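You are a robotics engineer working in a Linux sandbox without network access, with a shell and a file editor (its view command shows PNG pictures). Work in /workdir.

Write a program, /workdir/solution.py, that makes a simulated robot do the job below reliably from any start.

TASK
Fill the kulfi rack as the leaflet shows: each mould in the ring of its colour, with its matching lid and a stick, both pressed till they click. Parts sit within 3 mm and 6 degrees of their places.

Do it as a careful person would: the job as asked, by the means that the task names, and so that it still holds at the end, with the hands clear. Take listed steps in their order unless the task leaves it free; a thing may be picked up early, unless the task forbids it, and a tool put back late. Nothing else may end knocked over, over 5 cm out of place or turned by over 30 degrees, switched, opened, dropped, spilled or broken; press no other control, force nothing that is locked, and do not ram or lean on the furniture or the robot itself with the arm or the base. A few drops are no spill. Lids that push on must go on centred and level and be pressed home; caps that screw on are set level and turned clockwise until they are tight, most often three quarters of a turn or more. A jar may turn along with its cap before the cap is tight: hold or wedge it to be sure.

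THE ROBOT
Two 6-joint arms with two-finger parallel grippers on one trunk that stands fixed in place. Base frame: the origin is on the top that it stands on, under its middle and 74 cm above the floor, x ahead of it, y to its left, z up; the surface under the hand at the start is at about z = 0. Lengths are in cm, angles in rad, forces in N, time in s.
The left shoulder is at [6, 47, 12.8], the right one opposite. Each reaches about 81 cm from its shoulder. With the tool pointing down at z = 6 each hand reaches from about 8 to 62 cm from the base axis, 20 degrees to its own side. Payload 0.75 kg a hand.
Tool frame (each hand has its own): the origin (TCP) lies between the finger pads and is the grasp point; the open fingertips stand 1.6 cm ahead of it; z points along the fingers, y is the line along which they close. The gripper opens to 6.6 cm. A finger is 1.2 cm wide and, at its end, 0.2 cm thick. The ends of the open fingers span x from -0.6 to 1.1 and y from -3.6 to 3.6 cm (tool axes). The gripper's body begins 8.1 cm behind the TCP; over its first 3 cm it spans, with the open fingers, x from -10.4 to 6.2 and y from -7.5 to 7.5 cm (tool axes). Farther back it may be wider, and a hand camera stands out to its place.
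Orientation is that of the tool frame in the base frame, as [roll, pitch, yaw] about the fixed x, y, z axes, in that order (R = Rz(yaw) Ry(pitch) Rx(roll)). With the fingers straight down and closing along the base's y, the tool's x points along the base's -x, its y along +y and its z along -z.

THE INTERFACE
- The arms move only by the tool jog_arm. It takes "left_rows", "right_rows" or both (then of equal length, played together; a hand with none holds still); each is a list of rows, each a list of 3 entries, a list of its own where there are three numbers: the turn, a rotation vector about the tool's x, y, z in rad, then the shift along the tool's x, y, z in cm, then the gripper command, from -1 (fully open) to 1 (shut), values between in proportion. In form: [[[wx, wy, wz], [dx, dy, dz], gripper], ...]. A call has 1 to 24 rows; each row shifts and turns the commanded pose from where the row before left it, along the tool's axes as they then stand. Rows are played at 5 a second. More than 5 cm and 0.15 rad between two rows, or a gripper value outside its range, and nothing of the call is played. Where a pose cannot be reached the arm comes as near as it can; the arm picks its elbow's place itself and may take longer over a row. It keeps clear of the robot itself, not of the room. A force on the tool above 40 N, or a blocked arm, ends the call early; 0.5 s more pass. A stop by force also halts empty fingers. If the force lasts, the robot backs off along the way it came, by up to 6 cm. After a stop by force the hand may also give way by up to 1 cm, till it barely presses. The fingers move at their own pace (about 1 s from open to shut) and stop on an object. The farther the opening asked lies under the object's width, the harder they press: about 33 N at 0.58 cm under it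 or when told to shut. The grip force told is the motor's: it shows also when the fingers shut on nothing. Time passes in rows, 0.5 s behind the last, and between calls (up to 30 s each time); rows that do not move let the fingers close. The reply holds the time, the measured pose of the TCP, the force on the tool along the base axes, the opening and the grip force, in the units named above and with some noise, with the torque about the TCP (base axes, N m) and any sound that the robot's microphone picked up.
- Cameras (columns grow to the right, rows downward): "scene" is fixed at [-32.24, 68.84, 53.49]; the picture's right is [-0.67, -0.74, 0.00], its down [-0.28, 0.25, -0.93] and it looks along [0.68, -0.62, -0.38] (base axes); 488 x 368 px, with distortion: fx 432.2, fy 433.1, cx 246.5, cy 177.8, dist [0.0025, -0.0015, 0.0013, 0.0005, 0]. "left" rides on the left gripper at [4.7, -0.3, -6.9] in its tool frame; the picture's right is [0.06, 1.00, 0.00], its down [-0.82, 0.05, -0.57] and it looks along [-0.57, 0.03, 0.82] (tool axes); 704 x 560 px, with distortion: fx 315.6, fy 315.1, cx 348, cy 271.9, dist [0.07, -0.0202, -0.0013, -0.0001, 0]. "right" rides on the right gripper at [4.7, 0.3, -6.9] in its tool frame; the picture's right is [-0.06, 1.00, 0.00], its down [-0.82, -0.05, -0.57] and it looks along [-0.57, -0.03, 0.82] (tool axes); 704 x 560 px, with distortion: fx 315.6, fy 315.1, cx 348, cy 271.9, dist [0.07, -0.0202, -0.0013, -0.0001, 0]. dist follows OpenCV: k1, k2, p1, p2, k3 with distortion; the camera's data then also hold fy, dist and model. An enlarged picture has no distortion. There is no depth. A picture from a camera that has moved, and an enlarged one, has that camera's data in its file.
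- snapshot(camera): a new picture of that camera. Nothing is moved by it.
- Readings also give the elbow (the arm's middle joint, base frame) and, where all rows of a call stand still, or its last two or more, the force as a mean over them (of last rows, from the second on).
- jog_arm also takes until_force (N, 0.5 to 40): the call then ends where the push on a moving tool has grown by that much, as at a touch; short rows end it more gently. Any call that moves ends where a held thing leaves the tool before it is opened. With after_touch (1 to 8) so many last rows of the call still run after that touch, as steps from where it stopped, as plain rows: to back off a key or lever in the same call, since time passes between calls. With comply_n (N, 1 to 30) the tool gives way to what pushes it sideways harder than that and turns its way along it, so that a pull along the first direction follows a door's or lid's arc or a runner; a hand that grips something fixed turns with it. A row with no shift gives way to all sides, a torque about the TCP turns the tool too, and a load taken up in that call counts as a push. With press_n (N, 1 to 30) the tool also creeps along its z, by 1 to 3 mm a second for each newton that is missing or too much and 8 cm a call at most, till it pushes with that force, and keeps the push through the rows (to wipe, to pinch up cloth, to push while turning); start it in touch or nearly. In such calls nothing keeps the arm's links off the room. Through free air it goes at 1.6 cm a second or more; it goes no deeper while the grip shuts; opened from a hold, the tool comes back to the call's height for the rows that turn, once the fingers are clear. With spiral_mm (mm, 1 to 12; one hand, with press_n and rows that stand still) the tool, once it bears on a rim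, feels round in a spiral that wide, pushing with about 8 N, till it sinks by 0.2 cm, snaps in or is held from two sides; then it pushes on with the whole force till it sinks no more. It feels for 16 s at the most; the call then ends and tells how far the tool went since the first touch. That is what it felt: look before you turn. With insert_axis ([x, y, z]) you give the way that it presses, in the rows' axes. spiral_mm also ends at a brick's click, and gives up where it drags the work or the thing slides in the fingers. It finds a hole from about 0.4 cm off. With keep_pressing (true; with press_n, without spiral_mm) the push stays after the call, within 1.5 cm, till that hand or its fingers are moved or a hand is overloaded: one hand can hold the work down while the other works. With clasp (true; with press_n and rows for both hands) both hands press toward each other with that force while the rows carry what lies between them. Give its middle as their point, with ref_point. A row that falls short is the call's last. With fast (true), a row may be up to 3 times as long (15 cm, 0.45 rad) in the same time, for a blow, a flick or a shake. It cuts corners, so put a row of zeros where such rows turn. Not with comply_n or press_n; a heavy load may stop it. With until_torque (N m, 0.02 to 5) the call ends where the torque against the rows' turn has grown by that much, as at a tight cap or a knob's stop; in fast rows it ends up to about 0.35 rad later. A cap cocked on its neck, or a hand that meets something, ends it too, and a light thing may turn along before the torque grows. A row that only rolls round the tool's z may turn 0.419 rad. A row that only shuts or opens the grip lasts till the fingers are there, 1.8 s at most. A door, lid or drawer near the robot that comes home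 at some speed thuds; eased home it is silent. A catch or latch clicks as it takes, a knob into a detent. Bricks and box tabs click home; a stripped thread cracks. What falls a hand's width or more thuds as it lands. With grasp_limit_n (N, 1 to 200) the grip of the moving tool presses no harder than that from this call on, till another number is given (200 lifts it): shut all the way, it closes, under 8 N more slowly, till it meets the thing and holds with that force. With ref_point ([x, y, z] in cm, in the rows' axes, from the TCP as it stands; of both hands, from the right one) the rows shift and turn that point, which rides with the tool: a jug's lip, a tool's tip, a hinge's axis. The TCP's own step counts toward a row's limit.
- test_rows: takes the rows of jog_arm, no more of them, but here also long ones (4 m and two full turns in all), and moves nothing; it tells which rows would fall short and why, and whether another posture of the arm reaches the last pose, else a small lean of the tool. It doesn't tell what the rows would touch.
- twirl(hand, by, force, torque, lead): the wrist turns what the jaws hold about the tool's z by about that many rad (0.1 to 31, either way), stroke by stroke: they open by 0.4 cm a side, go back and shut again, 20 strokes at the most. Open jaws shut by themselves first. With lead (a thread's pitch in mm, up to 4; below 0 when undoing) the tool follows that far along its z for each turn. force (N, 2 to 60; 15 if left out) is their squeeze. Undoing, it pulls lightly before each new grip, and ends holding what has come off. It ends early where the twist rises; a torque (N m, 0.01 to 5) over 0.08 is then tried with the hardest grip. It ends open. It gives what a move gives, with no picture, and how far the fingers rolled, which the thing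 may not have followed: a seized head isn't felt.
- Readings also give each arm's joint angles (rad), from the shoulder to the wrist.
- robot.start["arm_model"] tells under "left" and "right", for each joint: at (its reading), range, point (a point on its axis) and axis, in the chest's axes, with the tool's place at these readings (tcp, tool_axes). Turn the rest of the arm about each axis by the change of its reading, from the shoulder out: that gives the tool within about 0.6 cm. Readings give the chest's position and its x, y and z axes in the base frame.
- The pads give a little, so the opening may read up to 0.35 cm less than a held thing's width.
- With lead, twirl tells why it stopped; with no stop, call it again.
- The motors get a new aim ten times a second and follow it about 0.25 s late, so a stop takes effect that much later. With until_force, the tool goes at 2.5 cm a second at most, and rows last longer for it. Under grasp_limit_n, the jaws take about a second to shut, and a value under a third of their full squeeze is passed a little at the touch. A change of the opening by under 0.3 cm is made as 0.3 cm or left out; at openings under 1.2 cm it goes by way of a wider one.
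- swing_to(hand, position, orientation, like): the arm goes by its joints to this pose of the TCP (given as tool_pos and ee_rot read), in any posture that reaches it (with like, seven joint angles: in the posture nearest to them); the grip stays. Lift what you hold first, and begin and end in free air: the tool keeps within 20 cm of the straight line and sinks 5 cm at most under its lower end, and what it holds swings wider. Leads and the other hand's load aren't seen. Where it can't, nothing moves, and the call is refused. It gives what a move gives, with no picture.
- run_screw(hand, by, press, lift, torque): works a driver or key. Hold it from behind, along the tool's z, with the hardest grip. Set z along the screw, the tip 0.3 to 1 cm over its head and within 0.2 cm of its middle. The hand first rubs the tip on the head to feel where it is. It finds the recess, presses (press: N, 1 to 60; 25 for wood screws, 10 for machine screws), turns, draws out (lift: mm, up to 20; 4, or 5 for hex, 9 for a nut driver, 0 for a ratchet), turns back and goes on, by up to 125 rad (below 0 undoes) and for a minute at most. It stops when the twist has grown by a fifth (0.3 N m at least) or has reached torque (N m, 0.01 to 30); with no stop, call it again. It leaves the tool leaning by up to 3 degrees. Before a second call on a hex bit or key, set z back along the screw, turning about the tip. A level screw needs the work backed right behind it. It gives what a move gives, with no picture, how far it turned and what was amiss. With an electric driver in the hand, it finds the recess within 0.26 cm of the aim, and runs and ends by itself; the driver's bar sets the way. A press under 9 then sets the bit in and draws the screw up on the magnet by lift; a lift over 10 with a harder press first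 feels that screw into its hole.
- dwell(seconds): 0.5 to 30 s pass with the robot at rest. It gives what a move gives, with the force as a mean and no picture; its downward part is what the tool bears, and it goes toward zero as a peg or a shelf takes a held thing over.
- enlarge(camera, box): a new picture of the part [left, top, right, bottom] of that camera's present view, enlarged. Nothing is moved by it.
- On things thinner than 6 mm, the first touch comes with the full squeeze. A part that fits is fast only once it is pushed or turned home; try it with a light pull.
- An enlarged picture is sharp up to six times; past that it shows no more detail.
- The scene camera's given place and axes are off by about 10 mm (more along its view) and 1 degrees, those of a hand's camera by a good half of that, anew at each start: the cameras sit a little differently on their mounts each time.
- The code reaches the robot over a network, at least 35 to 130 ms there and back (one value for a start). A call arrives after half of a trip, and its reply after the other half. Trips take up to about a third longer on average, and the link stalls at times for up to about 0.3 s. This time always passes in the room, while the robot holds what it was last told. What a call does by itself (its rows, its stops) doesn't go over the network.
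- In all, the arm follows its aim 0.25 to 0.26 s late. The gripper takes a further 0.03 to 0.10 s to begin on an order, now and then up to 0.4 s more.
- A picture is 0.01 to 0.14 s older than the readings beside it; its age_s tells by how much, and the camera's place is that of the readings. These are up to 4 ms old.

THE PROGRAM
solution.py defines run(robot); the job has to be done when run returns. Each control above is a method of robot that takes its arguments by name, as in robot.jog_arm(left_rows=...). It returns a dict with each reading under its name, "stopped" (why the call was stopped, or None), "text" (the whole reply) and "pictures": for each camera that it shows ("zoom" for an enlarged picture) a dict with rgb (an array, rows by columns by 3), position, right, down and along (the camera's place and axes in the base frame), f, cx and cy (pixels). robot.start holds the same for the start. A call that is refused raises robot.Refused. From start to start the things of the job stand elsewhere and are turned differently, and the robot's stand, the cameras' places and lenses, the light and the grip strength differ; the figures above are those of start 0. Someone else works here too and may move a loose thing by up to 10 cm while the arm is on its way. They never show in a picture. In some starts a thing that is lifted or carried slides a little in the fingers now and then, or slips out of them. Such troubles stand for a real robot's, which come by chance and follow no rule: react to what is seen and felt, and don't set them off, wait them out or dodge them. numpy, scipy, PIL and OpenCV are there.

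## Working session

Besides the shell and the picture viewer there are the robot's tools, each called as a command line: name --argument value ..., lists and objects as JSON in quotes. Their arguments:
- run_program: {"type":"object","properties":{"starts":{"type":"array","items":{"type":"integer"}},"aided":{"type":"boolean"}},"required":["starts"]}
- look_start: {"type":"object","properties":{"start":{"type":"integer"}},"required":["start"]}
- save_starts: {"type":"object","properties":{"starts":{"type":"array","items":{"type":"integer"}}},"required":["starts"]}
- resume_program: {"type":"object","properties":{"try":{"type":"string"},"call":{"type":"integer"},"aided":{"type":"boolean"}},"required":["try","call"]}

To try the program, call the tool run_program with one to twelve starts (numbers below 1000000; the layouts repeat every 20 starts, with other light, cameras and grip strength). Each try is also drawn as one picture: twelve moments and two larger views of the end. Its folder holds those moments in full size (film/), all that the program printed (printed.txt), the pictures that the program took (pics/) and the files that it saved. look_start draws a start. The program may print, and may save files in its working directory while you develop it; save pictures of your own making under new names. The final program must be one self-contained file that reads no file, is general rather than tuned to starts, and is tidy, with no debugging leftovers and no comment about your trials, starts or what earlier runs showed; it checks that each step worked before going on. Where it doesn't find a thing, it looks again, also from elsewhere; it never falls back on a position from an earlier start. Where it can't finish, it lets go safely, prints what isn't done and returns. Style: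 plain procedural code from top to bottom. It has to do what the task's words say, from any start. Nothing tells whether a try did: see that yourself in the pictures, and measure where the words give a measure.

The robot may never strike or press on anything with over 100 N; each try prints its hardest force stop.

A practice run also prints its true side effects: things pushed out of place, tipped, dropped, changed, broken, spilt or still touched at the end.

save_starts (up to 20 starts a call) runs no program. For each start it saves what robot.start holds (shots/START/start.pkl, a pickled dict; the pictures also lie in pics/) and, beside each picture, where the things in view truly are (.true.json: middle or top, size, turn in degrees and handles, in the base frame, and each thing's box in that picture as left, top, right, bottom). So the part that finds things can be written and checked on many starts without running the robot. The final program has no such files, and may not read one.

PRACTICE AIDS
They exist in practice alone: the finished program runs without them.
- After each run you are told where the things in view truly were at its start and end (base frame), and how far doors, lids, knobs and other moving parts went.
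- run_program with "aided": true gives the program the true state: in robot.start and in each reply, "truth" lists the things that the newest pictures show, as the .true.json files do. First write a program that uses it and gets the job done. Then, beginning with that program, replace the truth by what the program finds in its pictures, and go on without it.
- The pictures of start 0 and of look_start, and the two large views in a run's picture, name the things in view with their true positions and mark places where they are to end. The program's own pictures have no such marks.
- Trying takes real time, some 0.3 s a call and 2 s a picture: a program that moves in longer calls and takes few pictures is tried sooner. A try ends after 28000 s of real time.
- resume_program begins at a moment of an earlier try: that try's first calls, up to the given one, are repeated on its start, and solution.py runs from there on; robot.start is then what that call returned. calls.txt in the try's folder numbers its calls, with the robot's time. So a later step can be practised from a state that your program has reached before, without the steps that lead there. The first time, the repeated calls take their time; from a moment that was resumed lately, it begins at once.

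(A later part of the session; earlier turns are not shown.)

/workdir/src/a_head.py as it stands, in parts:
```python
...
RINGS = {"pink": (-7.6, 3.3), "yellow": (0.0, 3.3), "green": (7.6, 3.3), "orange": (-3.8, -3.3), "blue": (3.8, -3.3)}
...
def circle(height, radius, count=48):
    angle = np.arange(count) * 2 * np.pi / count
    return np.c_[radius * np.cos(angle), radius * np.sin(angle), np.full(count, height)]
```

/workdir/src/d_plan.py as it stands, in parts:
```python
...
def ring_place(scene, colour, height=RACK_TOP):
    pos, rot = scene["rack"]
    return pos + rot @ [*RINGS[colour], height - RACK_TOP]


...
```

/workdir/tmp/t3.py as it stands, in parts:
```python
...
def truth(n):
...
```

```bash
cd /workdir && ls start0/pics runs/016_start1 runs/016_start1/film | head -60; cat tmp/t15.py tmp/t16.py tmp/t17.py tmp/t3.py tmp/shape.py tmp/v.py; cat runs/016_start1/printed.txt | head -80
```

```text
runs/016_start1:
calls.txt
film
film.png
log.pkl
pics
printed.txt
solution.py

runs/016_start1/film:
00_328s.png
01_328s.png
02_346s.png
03_346s.png
04_346s.png
05_365s.png
06_365s.png
07_385s.png
08_385s.png
09_385s.png
10_395s.png
11_395s.png

start0/pics:
000_left.json
000_left.png
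000_right.json
000_right.png
000_scene.json
000_scene.png
import sys; sys.path.insert(0,'tmp')
from dbg import *
S=load(); globals().update(S)
def series(run,prev,mark):
    L=getlog(run); L0=getlog(prev); n,(left,right),scene=pickle.loads(L0['marks'][mark]); A=dict(left=left,right=right); out=[]
    for n,name,k,r,w in L['calls']:
        if name=='jog_arm':
            h='left' if 'left_rows' in k else 'right'; arm=A[h]; pos,rot=arm['aim']
            q0=arm['joints'].copy(); c0=inverse(arm,pos,rot,q0)
            for sp,sh,g in k[h+'_rows']: pos=pos+rot@sh; rot=rot@turn(sp)
            take_readings(arm,r); arm['aim']=(pos,rot) if not r['stopped'] else arm['read']; c=inverse(arm,pos,rot,arm['joints'])
            out.append((n,h,len(k[h+'_rows']),q0,c0,arm['joints'].copy(),c,r['t'],w[1].split(':')[0]))
    return out
if __name__=='__main__':
  np.set_printoptions(precision=0,floatmode='fixed')
  f=lambda a:' '.join(f'{x*1000:6.0f}' for x in a)
  for n,h,rows,q0,c0,q,c,t,w in series('016','013','lid3'):
    if h=='right': print(n,rows,'dc',f(c-c0),'| dq',f(q-q0),'| lag',f(c-q),'| q',f(q[[1,2,4]]))
import sys; sys.path.insert(0,'tmp')
from dbg import *
W=220; im=np.full((6*W,6*W,3),255,np.uint8)
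for run,col in (('017_start1',(0,0,255)),('017_start8',(255,0,0))):
    D=pickle.load(open(f'runs/{run}/log.pkl','rb'))['data']
    for d in D:
        if isinstance(d[1],str): print(run,d[0],d[1],(d[2]*1000).round(0),((d[3]-d[2])*1000).round(0))
    for r,(side,dist) in enumerate((('right',30),('right',45),('right',58),('right',69),('left',42),('left',57))):
        R=[d for d in D if d[0]==side and d[1]==dist]; q=np.array([d[2] for d in R])*1000; c=np.array([d[3] for d in R])*1000
        for j in range(6):
            s=slice(0,12) if j in (0,1,4) else slice(12,24); m=(c[s,j].max()+c[s,j].min())/2
            P=lambda x,y:(int(j*W+W/2+2.2*x),int(r*W+W/2-2.2*y))
            for g in range(-40,41,10):
                cv2.line(im,P(g,-45),P(g,45),(225,225,225)); cv2.line(im,P(-45,g),P(45,g),(225,225,225)) if col[2] else None
            cv2.line(im,P(-45,-45),P(45,45),(0,0,0)); cv2.putText(im,f'{side}{dist} j{j}',P(-45,42),0,.45,(0,0,0))
            pts=[P(a-m,b-m) for a,b in zip(c[s,j],q[s,j])]
            for a,b in zip(pts,pts[1:]): cv2.line(im,a,b,col,1,cv2.LINE_AA); cv2.circle(im,b,2,col,-1)
Image.fromarray(im).save('tmp/a.png')
import sys; sys.path.insert(0,'tmp')
from dbg import *
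S=load(); globals().update(S)
st=pickle.load(open('shots/8/start.pkl','rb'))
D=pickle.load(open(f'runs/017_start8/log.pkl','rb'))['data']
f=lambda a,k=1000:' '.join(f'{x*k:5.0f}' for x in a)
for side,dist in (('right',69),('left',57)):
    arm=make_arm(rb(st),side); R=[d for d in D if d[0]==side and d[1]==dist]; c0=R[11][3]
    for d in R:
        p,r,_=forward(arm,d[2]); pc,rc,_=forward(arm,d[3]); h=along(bearing(arm,p)[0])
        w=p-20*r[:,2]; wc=pc-20*rc[:,2]; u=unit(w-arm['points'][1])
        print('c',f(d[3]-c0),'| q',f(d[2]-c0),'| err r,z,wristr',f([(p-pc)@h,(p-pc)[2],(w-wc)@u],10),'| F',f([d[4]@h,d[4][2]],1))
    print()
import sys; sys.path.insert(0,'tmp')
from dbg import *
S=load(); globals().update(S)
def truth(n):
    T={}
    for c in ('scene','left','right'):
        for t in json.load(open(f'shots/{n}/pics/000_{c}.true.json'))['things']: T[t['name']+str(t['centre'])]=t
    sc={'mould':{},'lid':{},'stick':{}}
    for t in T.values():
        nm=t['name']; c=t['centre']
        if nm=='kulfi rack': sc['rack']=(np.array([c[0],c[1],5.6]),turn(UP*np.radians(t['yaw'])))
        elif nm.endswith('kulfi mould'): sc['mould'][nm.split()[0]]=np.array([c[0],c[1],10.1])
        elif nm.endswith('lid'): sc['lid'][nm.split()[0]]=np.array([c[0],c[1],0.4])
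        elif 'stick' in nm: sc['stick'][len(sc['stick'])]=np.array([c[0],c[1],4.8])
    sc['block']=list(sc['stick'].values())
    return sc
if __name__=='__main__':
  for n in range(20):
    st=pickle.load(open(f'shots/{n}/start.pkl','rb')); sc=truth(n)
    if 'rack' not in sc: print(n,'no rack'); continue
    L,R=make_arm(rb(st),'left'),make_arm(rb(st),'right'); out=[]; t0=time.time()
    if n==0: print(L['points'],L['zero'],L['range'],R['zero'])
    def do(arm,kind,key,col,z):
        place=sc[kind][key]; tg=ring_place(sc,col,z); p=plan_grasp(arm,sc,kind,place,tg)
        if p is None: out.append(f'{kind[0]}{col[0]}:NONE')
        else:
            rot,lean=p; hd=np.degrees(np.arctan2(-rot[0,1],rot[1,1])); room=clearance(grasp_pose(kind,place,rot),PARTS[kind]['open'],obstacles(sc,place))
            high=grasp_pose(kind,np.array([*place[:2],PARTS[kind]['carry']]),rot); rt=route_to(arm,high)
            cr=carry_route(arm,kind,tg,lean)
            q,m=follow(arm,arm['joints'],rt+cr+[cr[0]]); 
            if m>0: arm['joints']=q; arm['read']=cr[0]
            sc[kind][key]=tg
            r2=clearance(grasp_pose(kind,tg,cr[1][1]),PARTS[kind]['width']+.8,obstacles(sc,tg))
            out.append(f'{kind[0]}{col[0]}:{np.degrees(lean):.0f}/{hd:.0f}/{room:.1f}/{r2:.1f}'+('*' if len(rt)>1 else '')+('!' if m<0 else ''))
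        sc[kind][key]=tg
    far=lambda arm,cs: sorted(cs,key=lambda c:-bearing(arm,ring_place(sc,c))[1])
    for g in MOULD_STEPS:
        for c in far(L,g):
            if c in sc['mould']: do(L,'mould',c,c,10.0)
    out.append('\n  ')
    for c in far(R,RINGS):
        if c in sc['lid']: do(R,'lid',c,c,9.0)
    out.append('\n  ')
    for c,k in zip(far(R,RINGS),sorted(sc['stick'],key=lambda k:sc['stick'][k][0])): do(R,'stick',k,c,10.9)
    print(n,' '.join(out),round(time.time()-t0))
import sys; sys.path.insert(0,'/workdir/tmp')
from dbg import *
from scipy.optimize import least_squares
def segdist(U,N,E,closed=False):
    # signed distance of edge points to nearest model point along its normal
    j=np.linalg.norm(E[:,None]-U[None],axis=2).argmin(1); return ((E-U[j])*N[j]).sum(1)
def shape_fit(S,items,setter,y0,prior,rounds=(6,4,3,2.5),spread=[.5,.5,.5,.05,.05,1e-4]):
    """items: [view, contours name, pose, colour]"""
    y=np.array(y0,float); prior=np.array(prior,float)
    for reach in rounds:
        setter(y); E=[]
        for it in items:
            v,fn,pose,c=it; it[2],sup=S['fit'](v,S[fn],pose,c,spread,(reach,reach),2.0); es=[]
            for P,n,cc in S[fn](v,it[2],c):
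                if len(P)==0: es.append(np.zeros((0,2))); continue
                U=S['project'](v,P); d,ok=S['find_edges'](v,cc,U,n,reach,2.0); ok&=S['visible'](v,U); es.append((U+d[:,None]*n)[ok])
            E.append(es); it[4:]=[]; print(round(sup,2),end=' ')
        def res(i,x):
            v,fn,pose,c=items[i]; cs=S[fn](v,(pose[0]+x[:3],S['turn']([x[3],x[4],0])@pose[1]),c)
            return np.concatenate([segdist(S['project'](v,P),n,e) if len(P) else np.zeros(len(e)) for (P,n,_),e in zip(cs,E[i])])
        n=len(y); X=np.zeros((len(items),5))
        for inner in range(3):
            setter(y); r0=[res(i,X[i]) for i in range(len(items))]; N=n+5*len(items)
            J=[np.zeros((len(r),N)) for r in r0]
            for k in range(n):
                yy=y.copy(); yy[k]+=0.01; setter(yy)
                for i in range(len(items)): J[i][:,k]=np.clip((res(i,X[i])-r0[i])/0.01,-150,150)
            setter(y)
            for i in range(len(items)):
                for k in range(5):
                    h=0.01 if k<3 else 0.002; x=X[i].copy(); x[k]+=h; J[i][:,n+5*i+k]=(res(i,x)-r0[i])/h
            J=np.vstack(J); r=np.concatenate(r0); w=1/(1+(r/max(.5,reach/5))**2)**2
            P=np.r_[1/prior**2,np.tile(1/np.array(spread[:5])**2,len(items))]; st=np.r_[y-y0,X.ravel()]
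            d=-np.linalg.solve(J.T@(J*w[:,None])+np.diag(P),J.T@(w*r)+P*st); y+=d[:n]; X+=d[n:].reshape(-1,5)
        for it,x in zip(items,X): it[2]=(it[2][0]+x[:3],S['turn']([x[3],x[4],0])@it[2][1])
        print('\n',np.round(y,3).tolist(),'med',round(np.median(abs(r)),3))
    setter(y); return y
def overlay(S,items,cols=3,w=600,crop=None):
    ims=[]
    for v,fn,pose,c in items:
        im=img(v)
        for P,n,cc in S[fn](v,pose,c):
            if len(P): k=S['visible'](v,S['project'](v,P)); draw(S,im,v,[(P[k],n[k],cc)]) if k.any() else None
        if crop:
            u=S['project'](v,pose[0]); x=int(np.clip(u[0]-176,0,352)); y=int(np.clip(u[1]-crop,0,280)); im=im[y:y+280,x:x+352]
        ims.append(im)
    sheet(ims,'/workdir/tmp/a.png',cols=cols,w=w)
import pickle,sys,numpy as np,cv2
from PIL import Image
def sheet(ims,path,cols=4,w=352,labels=None):
    h=int(w*560/704); out=[]
    for i,im in enumerate(ims):
        x=cv2.resize(np.ascontiguousarray(im),(w,h),interpolation=cv2.INTER_AREA)
        cv2.putText(x,str(labels[i] if labels else i),(4,16),0,0.5,(255,0,0),2); out.append(x)
    while len(out)%cols: out.append(np.zeros_like(out[0]))
    Image.fromarray(np.vstack([np.hstack(out[i:i+cols]) for i in range(0,len(out),cols)])).save(path)
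lid [46.89  7.5   9.5 ] [ 2.97 -0.19]
0.5396825396825397
lid [46.84  7.49  9.48] [ 2.96 -0.19]
0.4047619047619048
lid [46.84  7.42  9.42] [ 2.96 -0.18]
  T [([46.8, 7.8, 16.4], 5), ([46.6, 7.8, 10.5], 0)]
4.7 [0.17 0.03 4.94] [12. 17.  4.] None
4.3 [ 0.18 -0.07  4.15] [ 8. 11.  4.] None
3.9 [0.2  0.01 3.02] [-3. -2. -3.] None
  T [([46.8, 7.8, 14.2], 5), ([46.5, 7.7, 10.5], 0)]
3.0 [ 0.1  -0.16  2.99] [12. 16.  3.] None
2.0 [ 0.11 -0.11  2.2 ] [ 8. 10.  2.] None
  T [([46.7, 7.7, 13.3], 5), ([46.5, 7.7, 10.6], 1)]
1.0 [ 0.1  -0.02  0.65] [ 9. 12.  3.] None
0.4 [-0.05 -0.13  0.38] [14. 16.  2.] None
  T [([46.6, 7.7, 11.4], 3), ([46.5, 7.7, 10.5], 1)]
  T [([46.5, 7.8, 11.4], 0), ([46.4, 7.8, 10.5], 0)]
  T [([46.5, 7.8, 11.4], 0), ([46.4, 7.8, 10.5], 0)]
mark s2 407
seen [46.42  7.56 11.32]
seen [46.37  7.65 11.37]
seen [46.51  7.57 10.99]
  T [([46.5, 7.9, 11.4], 0), ([46.4, 7.8, 10.5], 0)]
push 4 422 [46.65  7.49 13.38] lag [0.1  0.23 0.14] F [ 9. -9.  6.] 1.54 {}
  T [([46.5, 7.8, 11.4], 0), ([46.5, 7.8, 10.5], 0)]
push 8 424 [46.65  7.5  13.4 ] lag [-0.04  0.33 -0.66] F [ 6. -6.  8.] 1.54 {}
  T [([46.5, 7.9, 11.3], 0), ([46.4, 7.8, 10.5], 0)]
push 12 426 [46.62  7.51 13.39] lag [-0.16  0.43 -1.36] F [ 4. -4.  9.] 1.54 {}
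  T [([46.4, 7.9, 11.3], 0), ([46.4, 7.8, 10.5], 0)]
push 16 428 [46.6   7.52 13.38] lag [-0.27  0.54 -2.08] F [ 0. -2. 12.] 1.54 {}
  T [([46.4, 7.9, 11.3], 0), ([46.4, 7.8, 10.5], 0)]
push 20 430 [46.58  7.54 13.27] lag [-0.37  0.63 -2.7 ] F [-3.  2. 14.] 1.54 {'heard': 'snap'}
  T [([46.4, 7.9, 11.2], 1), ([46.4, 7.9, 10.5], 1)]
  T [([46.5, 7.8, 11.2], 0), ([46.5, 7.8, 10.5], 0)]
mark s3 435
cpu 2 calls 435
```

View /workdir/start0/pics/000_scene.png

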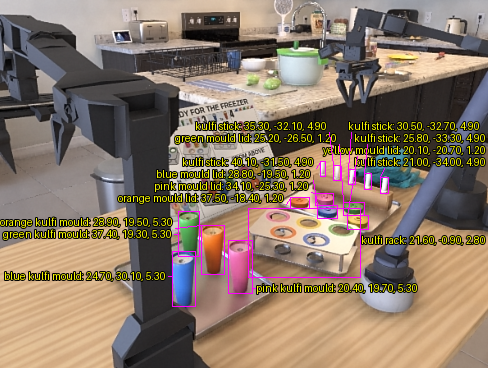

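```bash
cd /workdir && python3 tmp/t16.py | head -20 && python3 tmp/t17.py; tail -40 runs/017_start8/solution.py
```

```text
017_start1 right sync [ 891.  191. 1337.    2. 1627.  884.] [-3. -9. -5. -2.  2.  3.]
017_start1 right travel [ 898. -248. 1883.   -3. 1427.   -3.] [  2. -12.  -3.   3.  -5.   2.]
017_start1 right travel [ 904.  248. 1300.   -4. 1511.    3.] [ -4.  -4. -19.   4.   7.  -4.]
017_start1 right travel [ 885.  674.  642.   -2. 1554.  -38.] [ 15.  -4. -27.   2.   3.  37.]
017_start1 right travel [ 873.  824.  546.   -2. 1051.   25.] [ 27.   9. -45.   2.   7. -26.]
017_start1 left sync [ 946.  464.  917.   -2. 1770.  943.] [ 2. -6. -1.  3. -2.  4.]
017_start1 left travel [ 902.  244. 1315.   -1. 1622.    1.] [ -2. -35.  12.   1. -16.  -1.]
017_start1 left travel [ 895.  693.  588.    1. 1637.   -9.] [  5. -17.   7.  -1. -15.   8.]
017_start8 right sync [ 873.  169. 1369.    3. 1623.  869.] [ -1. -14.  -1.  -3.  -4.   3.]
017_start8 right travel [ 896. -238. 1873.   -1. 1432.    0.] [  3. -22.   6.   1.  -9.  -1.]
017_start8 right travel [ 897.  250. 1286.   -4. 1525.   -8.] [ 3. -5. -7.  4. -6.  7.]
017_start8 right travel [ 901.  694.  603.   -1. 1574.   -1.] [ -1. -21.   7.   1. -14.  -0.]
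017_start8 right travel [ 899.  838.  521.    5. 1067.   -6.] [  1.  -2. -27.  -5.  -5.   5.]
017_start8 left sync [1066.  415.  828.    1. 1917. 1065.] [ 1. -6. -7. -0. -6.  2.]
017_start8 left travel [ 903.  235. 1330.    1. 1608.    4.] [ -3. -25.  -4.  -1.  -1.  -5.]
017_start8 left travel [ 901.  680.  623.    1. 1613.   -2.] [ -1.  -2. -32.  -1.  11.   1.]
c   -40   -40     1    -0   -40     0 | q   -44   -14    32     1   -48    -2 | err r,z,wristr     2   -31    -1 | F    19     4
c   -25   -25     0    -0   -25     0 | q   -28   -15    38    -1   -45    -3 | err r,z,wristr     1   -20    -2 | F     4     1
c   -10   -10     0     0   -10     0 | q   -14    -7    24     2   -17    -7 | err r,z,wristr    -0   -12    -1 | F   -14    -4
c     5     5    -0     0     5    -0 | q     5    11    17    -2     3     0 | err r,z,wristr    -1   -11    -1 | F   -11    -3
c    20    20    -0     0    20    -0 | q    13    40   -12     3    34    -6 | err r,z,wristr     0   -11     1 | F   -14    -4
c    35    35    -0     0    35     0 | q    31    38    14     3    32    -5 | err r,z,wristr    -1    -7    -1 | F    -3     1
c    20    20     0    -0    20     0 | q    18    39    35     3     8    -2 | err r,z,wristr    -1   -26    -1 | F    14     1
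c     5     5    -0    -0     5     0 | q     4    44    17     4    11    -1 | err r,z,wristr     0   -35    -0 | F     3    -4
c   -10   -10     1    -0   -10     0 | q   -11    41   -13     6     8    -2 | err r,z,wristr     2   -32     1 | F     2    -3
c   -25   -25     0    -0   -25     0 | q   -24    12     5     2   -19    -2 | err r,z,wristr     2   -29     0 | F    18     4
c   -40   -40     1    -0   -40     0 | q   -42     7    -4     1   -29    -0 | err r,z,wristr     3   -32     1 | F     1    -3
c     0     0     0     0     0     0 | q     0     5    20    -2    -5     2 | err r,z,wristr    -0   -11    -1 | F   -14    -4
c    -0    -0   -39   -40    -0   -40 | q    -1     6    10   -39    -8   -35 | err r,z,wristr    -2   -25    -2 | F    -1    -1
c    -0    -0   -25   -25    -0   -25 | q    -1     4    25   -26   -19   -31 | err r,z,wristr    -1   -21    -2 | F    13     4
c    -0    -0   -10   -10    -0   -10 | q    -1     7    19   -15    -7   -13 | err r,z,wristr    -1   -16    -1 | F    -1    -0
c    -0     0     5     5     0     5 | q    -0     7    22    -0    -0     5 | err r,z,wristr    -1   -12    -1 | F    -8    -2
c    -0    -0    20    20    -0    20 | q    -1     3    48    17   -11    17 | err r,z,wristr    -1   -13    -1 | F     6     2
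c    -0     0    35    35     0    35 | q     1     4    59    25   -12    36 | err r,z,wristr    -0   -11    -1 | F     4     3
c     0    -0    20    20    -0    20 | q     1    11    38    18    -2    27 | err r,z,wristr    -1   -15    -1 | F     1     2
c     0    -0     5     5    -0     5 | q     1    13    36     7    -7    10 | err r,z,wristr    -1   -21    -1 | F    -3    -1
c     0    -0   -10   -10    -0   -10 | q     1    12    29    -4   -10    -6 | err r,z,wristr    -1   -23    -2 | F    -8    -3
c     0    -0   -25   -25    -0   -25 | q     1    17   -11   -22     3   -20 | err r,z,wristr     0   -18    -0 | F   -12    -6
c    -0    -0   -40   -40    -0   -40 | q     1    22   -31   -38     7   -38 | err r,z,wristr     0   -20    -0 | F    -9    -3
c    -0     0    -0     0     0    -0 | q     1    14     0    -5     8    -3 | err r,z,wristr    -0   -11     0 | F     5     3

c   -40   -40     0     0   -40     0 | q   -41     5    -5     1   -28    -3 | err r,z,wristr     3   -25     1 | F     5    -1
c   -25   -25     0     0   -25     0 | q   -25     6    -9    -1   -16    -1 | err r,z,wristr     2   -15     1 | F    -6    -4
c   -10   -10     0    -0   -10     0 | q   -10     5    -1    -1    -9     1 | err r,z,wristr     1    -8     0 | F    -8    -3
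c     5     5     0     0     5     0 | q     5    26   -11    -0    15    -2 | err r,z,wristr     1    -9     1 | F   -15    -7
c    20    20    -0     0    20    -0 | q    18    32    -6    -0    25    -2 | err r,z,wristr     1    -5     0 | F     5     4
c    35    35    -0     0    35     0 | q    31    44     2     1    43    -0 | err r,z,wristr    -1    -6    -0 | F   -15    -6
c    20    20     0     0    20     0 | q    21    49     3     1    23    -2 | err r,z,wristr     1   -18     0 | F    17     5
c     5     5     0    -0     5    -0 | q     7    46     7     1    16    -2 | err r,z,wristr     0   -26     0 | F     6    -2
c   -10   -10     0    -0   -10    -0 | q    -8    27     8    -0    -7    -0 | err r,z,wristr     2   -24     0 | F     5    -2
c   -25   -25     0    -0   -25    -0 | q   -24    11    10    -1   -22     0 | err r,z,wristr     2   -24    -0 | F    11     2
c   -40   -40     0    -0   -40    -0 | q   -39    -7    14    -2   -42     0 | err r,z,wristr     2   -24    -0 | F    15     4
c     0     0     0     0     0     0 | q    -0     3    12    -0    -8    -1 | err r,z,wristr     1    -5    -1 | F     1     2
c     0    -0   -40   -40    -0   -40 | q     0     3     1   -37   -13   -39 | err r,z,wristr    -1   -15    -2 | F    -2    -1
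c    -0    -0   -25   -25    -0   -25 | q    -0     3     1   -29   -12   -29 | err r,z,wristr     0   -10    -1 | F     3     2
c    -0    -0   -10   -10    -0   -10 | q     0     8     1   -16     2   -15 | err r,z,wristr    -1    -8    -1 | F    -6    -1
c    -0    -0     5     5    -0     5 | q    -0     8    18     4    -7    -3 | err r,z,wristr     1    -9    -1 | F     7     4
c    -0     0    20    20     0    20 | q    -0    14    18    14     4    17 | err r,z,wristr     1    -8     0 | F     6     4
c    -0    -0    35    35    -0    35 | q     0    15    39    34     1    27 | err r,z,wristr     0   -10    -0 | F     9     5
c     0    -0    20    20    -0    20 | q     0    13    31    25     4    24 | err r,z,wristr    -1   -11    -1 | F   -13    -5
c     0    -0     5     5    -0     5 | q     0    15     9     4    10    11 | err r,z,wristr    -1   -10    -0 | F   -15    -6
c     0    -0   -10   -10    -0   -10 | q    -0    14     3    -3     4    -8 | err r,z,wristr    -1   -13    -1 | F   -10    -6
c     0    -0   -25   -25    -0   -25 | q    -0    11    -7   -19     3   -22 | err r,z,wristr    -1   -12    -1 | F   -12    -6
c     0    -0   -40   -40    -0   -40 | q     0    11   -18   -38     2   -34 | err r,z,wristr    -1   -14    -1 | F    -1    -0
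c    -0    -0     0     0    -0     0 | q    -0    12    14    -2    -2    -6 | err r,z,wristr    -0   -11    -1 | F    12     4

def run(robot):
    robot = Proxy(robot); t0 = time.process_time()
    try:
        if "STATE" in globals():
            LOG["n"], (left, right), scene = pickle.loads(base64.b64decode(STATE))
            left["robot"] = right["robot"] = robot
            resume(left, right, scene)
        else:
            _run(robot)
    except Exception:
        print(traceback.format_exc()[-900:])
    print("cpu", round(time.process_time() - t0), "calls", LOG["n"])
    pickle.dump(LOG, open("log.pkl", "wb"))
def zoom(arm, point, half=110):
    v = look(arm); u = np.clip(project(v, point), [half, half * .8], [704 - half, 560 - half * .8])
    z = arm["robot"].enlarge(camera=arm["side"], box=[int(u[0] - half), int(u[1] - half * .8), int(u[0] + half), int(u[1] + half * .8)])
    return make_view(arm, z["pictures"]["zoom"])
def tell(tag, arm, r):
    print(tag, LOG["n"], tool_pose(arm)[0], "lag", arm["aim"][0] - arm["read"][0], "F", arm["force"].round(0), arm["width"], {k: v for k, v in r.items() if not k.startswith(("left", "right", "chest", "t", "pic")) and v})
def truth(arm, word):
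    r = arm["robot"].snapshot(camera=arm["side"]); make_view(arm, r["pictures"][arm["side"]])
    t = r.get("truth"); t = t["things"] if isinstance(t, dict) else t
    print("  truth", [(x["name"].split()[-1], x["centre"], x["tilt"]) for x in t or [] if word in x["name"]])
def _run(robot):
    rng = np.random.default_rng(1); D = LOG["data"] = []
    for side, sign in (("right", -1), ("left", 1)):
        arm = make_arm(robot, side); pos = arm["read"][0].round(0); rot = attitude(0, 0)
        r = robot.swing_to(hand=side, position=pos.tolist(), orientation=[np.pi, 0, np.pi], like=robot.start[side + "_joint angles"])
        take_readings(arm, r); arm["aim"] = (pos, rot); print(side, pos, arm["read"][0], r["t"], r["text"].splitlines()[-1][:100])
        def rec(tag): D.append((side, tag, arm["joints"].copy(), inverse(arm, *arm["aim"], arm["joints"]), arm["force"].copy()))
        rec("sync")
        for dist, lean, z in ((30, 0.1, 22), (45, 0.1, 22), (58, 0.3, 22), (69, 0.75, 21)) if side == "right" else ((42, 0.0, 22), (57, 0.25, 22)):
            h = -sign * 0.9
            travel(arm, (np.array([6, sign * 47, z]) + along(h) * dist, attitude(h, lean))); rec("travel")
            base = inverse(arm, *arm["aim"], arm["joints"])
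            for j in ([0, 1, 4], [2, 3, 5]):
                for d in (-40, -25, -10, 5, 20, 35, 20, 5, -10, -25, -40, 0):
                    q = base.copy(); q[j] += d * 1e-3
                    play_rows(arm, [forward(arm, q)[:2]]); rec(dist)
        park(arm)
```

```bash
cd /workdir && time python3 tmp/t3.py
```

```text
[[ 6.02 47.01  8.  ]
 [ 6.02 47.01 12.8 ]
 [10.6  47.   43.04]
 [30.18 46.95 47.13]
 [39.97 46.92 49.17]
 [39.8  46.95 38.69]] [ 0.   -0.05  1.41 -0.    1.79  0.  ] [[-3.05  3.05]
 [-1.82  1.22]
 [ 0.03  3.11]
 [-3.05  3.05]
 [-1.83  2.2 ]
 [-3.05  3.05]] [ 0.64 -0.18  1.53 -0.    1.8   0.64]
0 mg:14/-41/2.3/1.8 mp:10/-52/2.3/2.7 my:10/-32/3.5/1.2 mb:0/-42/5.4/2.2 mo:0/-50/5.9/1.4 
   lo:0/62/1.8/1.4 lp:0/98/0.9/0.8 lb:0/50/2.6/1.2 ly:0/132/2.1/0.7 lg:7/-83/1.9/1.4 
   so:8/41/0.8/2.9 sp:2/35/0.9/2.8 sb:0/30/0.9/2.6 sy:0/27/0.9/2.6 sg:0/34/0.9/2.6 1
1 mg:18/-25/2.9/2.7 my:0/-11/3.4/2.5 mp:0/-40/2.5/2.4 mb:18/-14/4.5/1.3 mo:2/-31/7.9/1.3 
   lg:38/-87/0.8/0.9 ly:32/12/2.6/1.0 lp:28/-97/1.4/0.9 lb:18/63/1.8/1.1 lo:14/35/2.3/0.8 
   sg:44/34/0.7/2.6 sy:38/67/0.7/2.5 sp:34/41/0.7/2.7 sb:24/36/0.7/2.6 so:20/32/0.7/3.1 1
2 mg:4/-24/3.8/2.7 my:0/-10/3.4/2.8 mp:0/-41/2.4/2.8 mb:2/-14/3.6/1.4 mo:0/-31/4.9/1.4 
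   lp:38/-88/1.0/1.1 ly:36/-7/2.2/0.9 lg:36/-87/0.9/0.9 lo:20/14/2.7/1.2 lb:20/82/2.4/0.9 
   sp:44/33/0.7/2.7 sy:42/26/0.7/2.7 sg:42/20/0.7/2.8 so:26/35/0.7/2.8 sb:26/31/0.7/3.1 1
3 mp:0/-41/2.4/2.8 my:0/-10/3.4/1.4 mg:0/-24/3.2/1.4 mo:0/-31/5.3/1.4 mb:0/-14/12.6/1.4 
   lo:44/-36/0.9/0.9 lp:38/-78/1.2/1.1 lb:30/-178/2.2/1.0 ly:24/102/1.9/1.0 lg:12/-89/2.3/1.7 
   so:50/-9/0.7/2.4 sp:44/24/0.7/2.5 sb:36/48/0.7/2.5 sy:30/34/0.7/2.5 sg:18/30/0.7/3.3 1
4 mp:16/-47/2.7/2.7 my:2/-18/3.5/2.1 mg:0/-30/2.7/1.6 mo:20/-37/4.0/0.9 mb:6/-25/11.2/1.2 
   lg:36/-92/1.1/1.1 lb:32/-1/2.1/0.9 ly:18/79/2.5/1.2 lo:16/40/2.0/1.0 lp:7/-92/1.9/2.5 
   sg:42/36/0.7/2.8 sb:38/49/0.7/2.7 sy:24/34/0.7/2.8 so:22/29/0.7/2.9 sp:6/26/0.8/3.2 1
5 mp:14/-44/2.7/2.7 my:0/-12/3.4/2.8 mg:0/-26/3.5/2.7 mo:12/-33/4.7/1.5 mb:0/-17/12.6/1.4 
   lb:38/11/0.8/1.2 lg:36/-59/1.6/0.9 lo:22/24/1.8/1.0 ly:20/81/2.2/0.9 lp:4/-88/1.6/1.7 
   sb:44/31/0.7/2.5 sg:40/64/0.7/2.7 so:30/39/0.7/2.7 sy:26/34/0.7/2.7 sp:12/31/0.8/3.3 1
6 mp:0/-42/2.4/2.8 my:0/-11/3.4/1.8 mg:0/-25/3.2/1.4 mo:0/-31/5.4/1.4 mb:0/-16/13.1/1.4 
   lo:30/26/1.4/1.4 lb:30/14/1.1/0.9 lp:14/-96/1.8/1.2 lg:14/-86/2.1/1.2 ly:12/63/2.4/1.0 
   so:36/64/0.7/2.7 sb:36/57/0.7/2.7 sp:20/42/0.7/2.8 sg:20/37/0.7/2.8 sy:20/33/0.7/3.0 1
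7 mg:0/-24/3.2/2.8 my:0/-10/3.4/2.8 mp:0/-41/2.4/2.4 mb:0/-14/3.5/1.4 mo:0/-31/3.9/1.4 
   lp:44/-46/0.6/1.5 lo:28/-5/2.2/1.2 ly:26/83/1.5/0.9 lb:10/54/3.0/1.3 lg:10/-86/1.7/1.0 
   sp:50/6/0.7/2.4 so:34/49/0.7/2.9 sy:32/43/0.7/2.8 sb:16/38/0.8/2.9 sg:16/34/0.8/2.9 1
8 mg:28/-25/2.4/2.7 my:18/-11/3.0/1.7 mp:10/-41/3.0/1.5 mb:10/-14/3.9/1.6 mo:0/-31/8.9/1.4 
   lp:NONE lo:36/3/0.8/0.9 ly:30/-9/2.4/1.0 lb:16/61/2.2/1.1 lg:12/-89/2.3/0.8 
   sp:56/-10/0.8/1.7 so:42/23/0.7/2.6 sy:36/48/0.7/2.5 sb:24/33/0.7/2.6 sg:18/30/0.7/3.1 1
9 mp:8/-43/2.5/2.7 my:0/-11/3.4/2.8 mg:0/-25/3.8/2.8 mo:0/-32/5.6/1.4 mb:0/-17/11.4/1.4 
   lb:30/22/1.2/1.0 lg:22/-70/1.9/1.1 lo:20/24/1.7/1.3 ly:10/61/2.7/1.1 lp:0/92/1.1/0.9 
   sb:36/57/0.7/2.4 sg:28/42/0.7/2.5 so:26/37/0.7/2.6 sy:16/33/0.8/2.8 sp:8/31/0.8/2.9 1
10 mp:0/-41/2.4/2.8 my:0/-10/3.4/1.4 mg:0/-24/3.2/1.4 mo:0/-31/4.5/2.4 mb:0/-14/11.3/1.4 
   lg:44/-36/0.7/1.5 lb:26/5/1.9/1.3 ly:26/34/2.1/1.0 lp:10/-85/2.2/1.2 lo:10/37/2.2/1.0 
   sg:50/-8/0.7/2.4 sb:34/46/0.7/2.9 sy:32/41/0.7/2.8 sp:18/37/0.7/2.9 so:16/34/0.8/3.0 1
11 mp:8/-41/2.8/2.7 my:0/-10/3.4/2.8 mg:0/-24/4.0/2.8 mo:0/-31/5.3/1.4 mb:0/-14/12.6/1.4 
   lb:30/92/1.2/1.0 lo:26/25/1.6/1.0 lg:18/-79/1.9/1.1 ly:12/62/2.4/0.9 lp:6/-87/1.8/0.8 
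   sb:36/59/0.7/2.5 so:32/43/0.7/2.6 sg:26/39/0.7/2.6 sy:18/35/0.7/2.7 sp:14/32/0.8/3.0 1
12 mg:14/-24/3.1/2.7 my:0/-10/3.4/2.8 mp:0/-41/2.4/2.8 mb:8/-14/4.0/1.5 mo:0/-31/4.5/1.4 
   lp:46/-36/0.4/0.9 ly:40/-7/2.4/1.0 lg:36/-87/1.1/0.9 lo:26/15/2.1/1.0 lb:22/23/2.0/0.9 
   sp:52/-7/0.8/2.3 sy:46/26/0.7/2.5 sg:42/21/0.7/2.6 so:32/36/0.7/2.6 sb:28/32/0.7/3.1 1
13 mg:0/-27/4.0/2.8 my:0/-12/3.4/2.8 mp:0/-40/3.3/2.5 mb:0/-13/3.4/1.4 mo:0/-32/7.2/1.4 
   lp:30/-86/1.4/1.0 ly:26/-7/2.5/0.9 lg:24/-87/1.7/0.9 lo:12/36/2.1/1.2 lb:8/54/2.5/0.9 
   sp:36/62/0.7/2.7 sy:32/46/0.7/2.7 sg:30/41/0.7/2.8 so:18/37/0.7/2.7 sb:16/33/0.8/3.1 1
14 mp:0/-41/2.4/2.8 my:0/-10/3.4/1.4 mg:0/-24/3.2/1.4 mo:8/-31/4.6/1.4 mb:0/-14/13.2/1.4 
   lg:42/-88/0.7/1.0 lb:30/2/1.7/1.0 ly:22/82/2.0/1.2 lo:17/24/2.0/1.2 lp:9/-88/2.1/0.9 
   sg:48/-8/0.7/2.4 sb:36/34/0.7/2.5 sy:28/39/0.7/2.5 so:18/34/0.7/2.7 sp:10/30/0.8/2.9 1
15 mp:16/-40/2.9/2.7 my:0/-12/3.4/2.7 mg:0/-26/3.2/2.4 mo:0/-31/4.8/1.4 mb:0/-14/12.4/1.4 
   lb:30/93/1.1/1.2 lo:28/25/1.5/0.9 lg:14/-88/1.8/1.2 ly:12/63/2.3/0.9 lp:12/-87/2.3/0.9 
   sb:36/62/0.7/2.6 so:34/45/0.7/2.8 sg:22/39/0.7/2.7 sy:18/35/0.7/2.9 sp:18/31/0.7/2.9 1
16 mp:6/-41/2.7/2.7 my:0/-10/3.4/2.8 mg:0/-24/3.2/2.8 mo:0/-31/4.6/1.4 mb:0/-14/11.1/1.4 
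   lb:34/14/0.9/1.0 lg:30/-67/2.0/1.0 lo:22/25/1.8/1.0 ly:16/64/2.0/0.9 lp:9/-87/2.1/1.6 
   sb:40/63/0.7/2.4 sg:36/56/0.7/2.5 so:28/40/0.7/2.5 sy:22/36/0.7/2.6 sp:10/32/0.8/2.9 1
17 mp:0/-28/3.4/2.8 my:0/-3/3.4/1.4 mg:0/-20/3.2/1.4 mo:0/-23/4.0/1.4 mb:0/-1/12.4/1.4 
   lo:32/18/1.0/0.9 lb:26/86/1.5/0.9 lp:20/-93/1.7/1.1 ly:12/86/2.2/0.9 lg:8/-83/2.0/0.8 
   so:38/73/0.7/2.5 sb:32/47/0.7/2.6 sp:26/41/0.7/2.6 sy:20/37/0.7/2.7 1
18 mp:0/-43/2.5/2.8 my:0/-12/3.4/1.4 mg:0/-27/3.4/1.4 mo:0/-33/5.1/1.4 mb:0/-15/13.1/1.4 
   lo:32/23/1.0/1.1 lp:24/-88/1.6/1.3 lb:24/82/1.6/1.3 ly:12/92/2.2/1.3 lg:11/-88/2.0/1.0 
   so:38/63/0.7/2.4 sp:30/46/0.7/2.5 sb:30/40/0.7/2.5 sy:20/35/0.7/2.7 sg:10/31/0.8/2.9 1
19 mg:0/-33/3.2/2.8 my:0/-17/3.4/1.4 mp:0/-50/2.6/1.4 mb:0/-19/3.4/2.3 mo:0/-39/5.5/1.4 
   lg:32/-84/0.9/1.2 ly:22/27/2.4/1.1 lp:14/-95/1.8/0.6 lb:12/56/2.0/1.1 lo:16/27/2.0/1.2 
   sg:36/58/0.7/2.4 sy:28/49/0.7/2.5 sp:20/43/0.7/-0.1 sb:18/37/0.7/2.7 so:8/33/0.8/2.9 1
real	0m18.758s
user	0m18.655s
sys	0m0.071s
```

```bash
cd /workdir && cat > tmp/t18.py <<'E'
from t3 import *
W=440; ims=[]
for n in range(20):
    sc=truth(n); im=np.full((W,W,3),255,np.uint8); P=lambda p:(int(W/2-p[1]*4.2),int(W-60-p[0]*5*0.84))
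    col=dict(pink=(255,105,180),yellow=(220,200,0),green=(0,180,0),orange=(255,130,0),blue=(0,80,255))
    for s in (47,-47):
        cv2.circle(im,P((6,s)),5,(0,0,0),-1)
        for r in (50,60,70): cv2.circle(im,P((6,s)),int(r*4.2),(220,220,220))
    cv2.circle(im,P((0,0)),21,(0,0,0))
    if 'rack' in sc:
        for c in RINGS: cv2.circle(im,P(ring_place(sc,c)),12,col[c],2)
    for c,p in sc['mould'].items(): cv2.circle(im,P(p),9,col[c],-1)
    for c,p in sc['lid'].items(): cv2.circle(im,P(p),11,col[c],-1)
    for c,p in sc['stick'].items(): cv2.circle(im,P(p),4,(0,0,0),-1)
    cv2.putText(im,str(n),(5,140),0,.8,(0,0,0),2); ims.append(im[110:])
Image.fromarray(np.vstack([np.hstack(ims[i:i+4]) for i in range(0,20,4)])).save('tmp/a.png')
E
cd tmp && cd .. && python3 -c "
import sys; sys.path.insert(0,'tmp'); exec(open('tmp/t18.py').read())"
```

```text
(no output)
```

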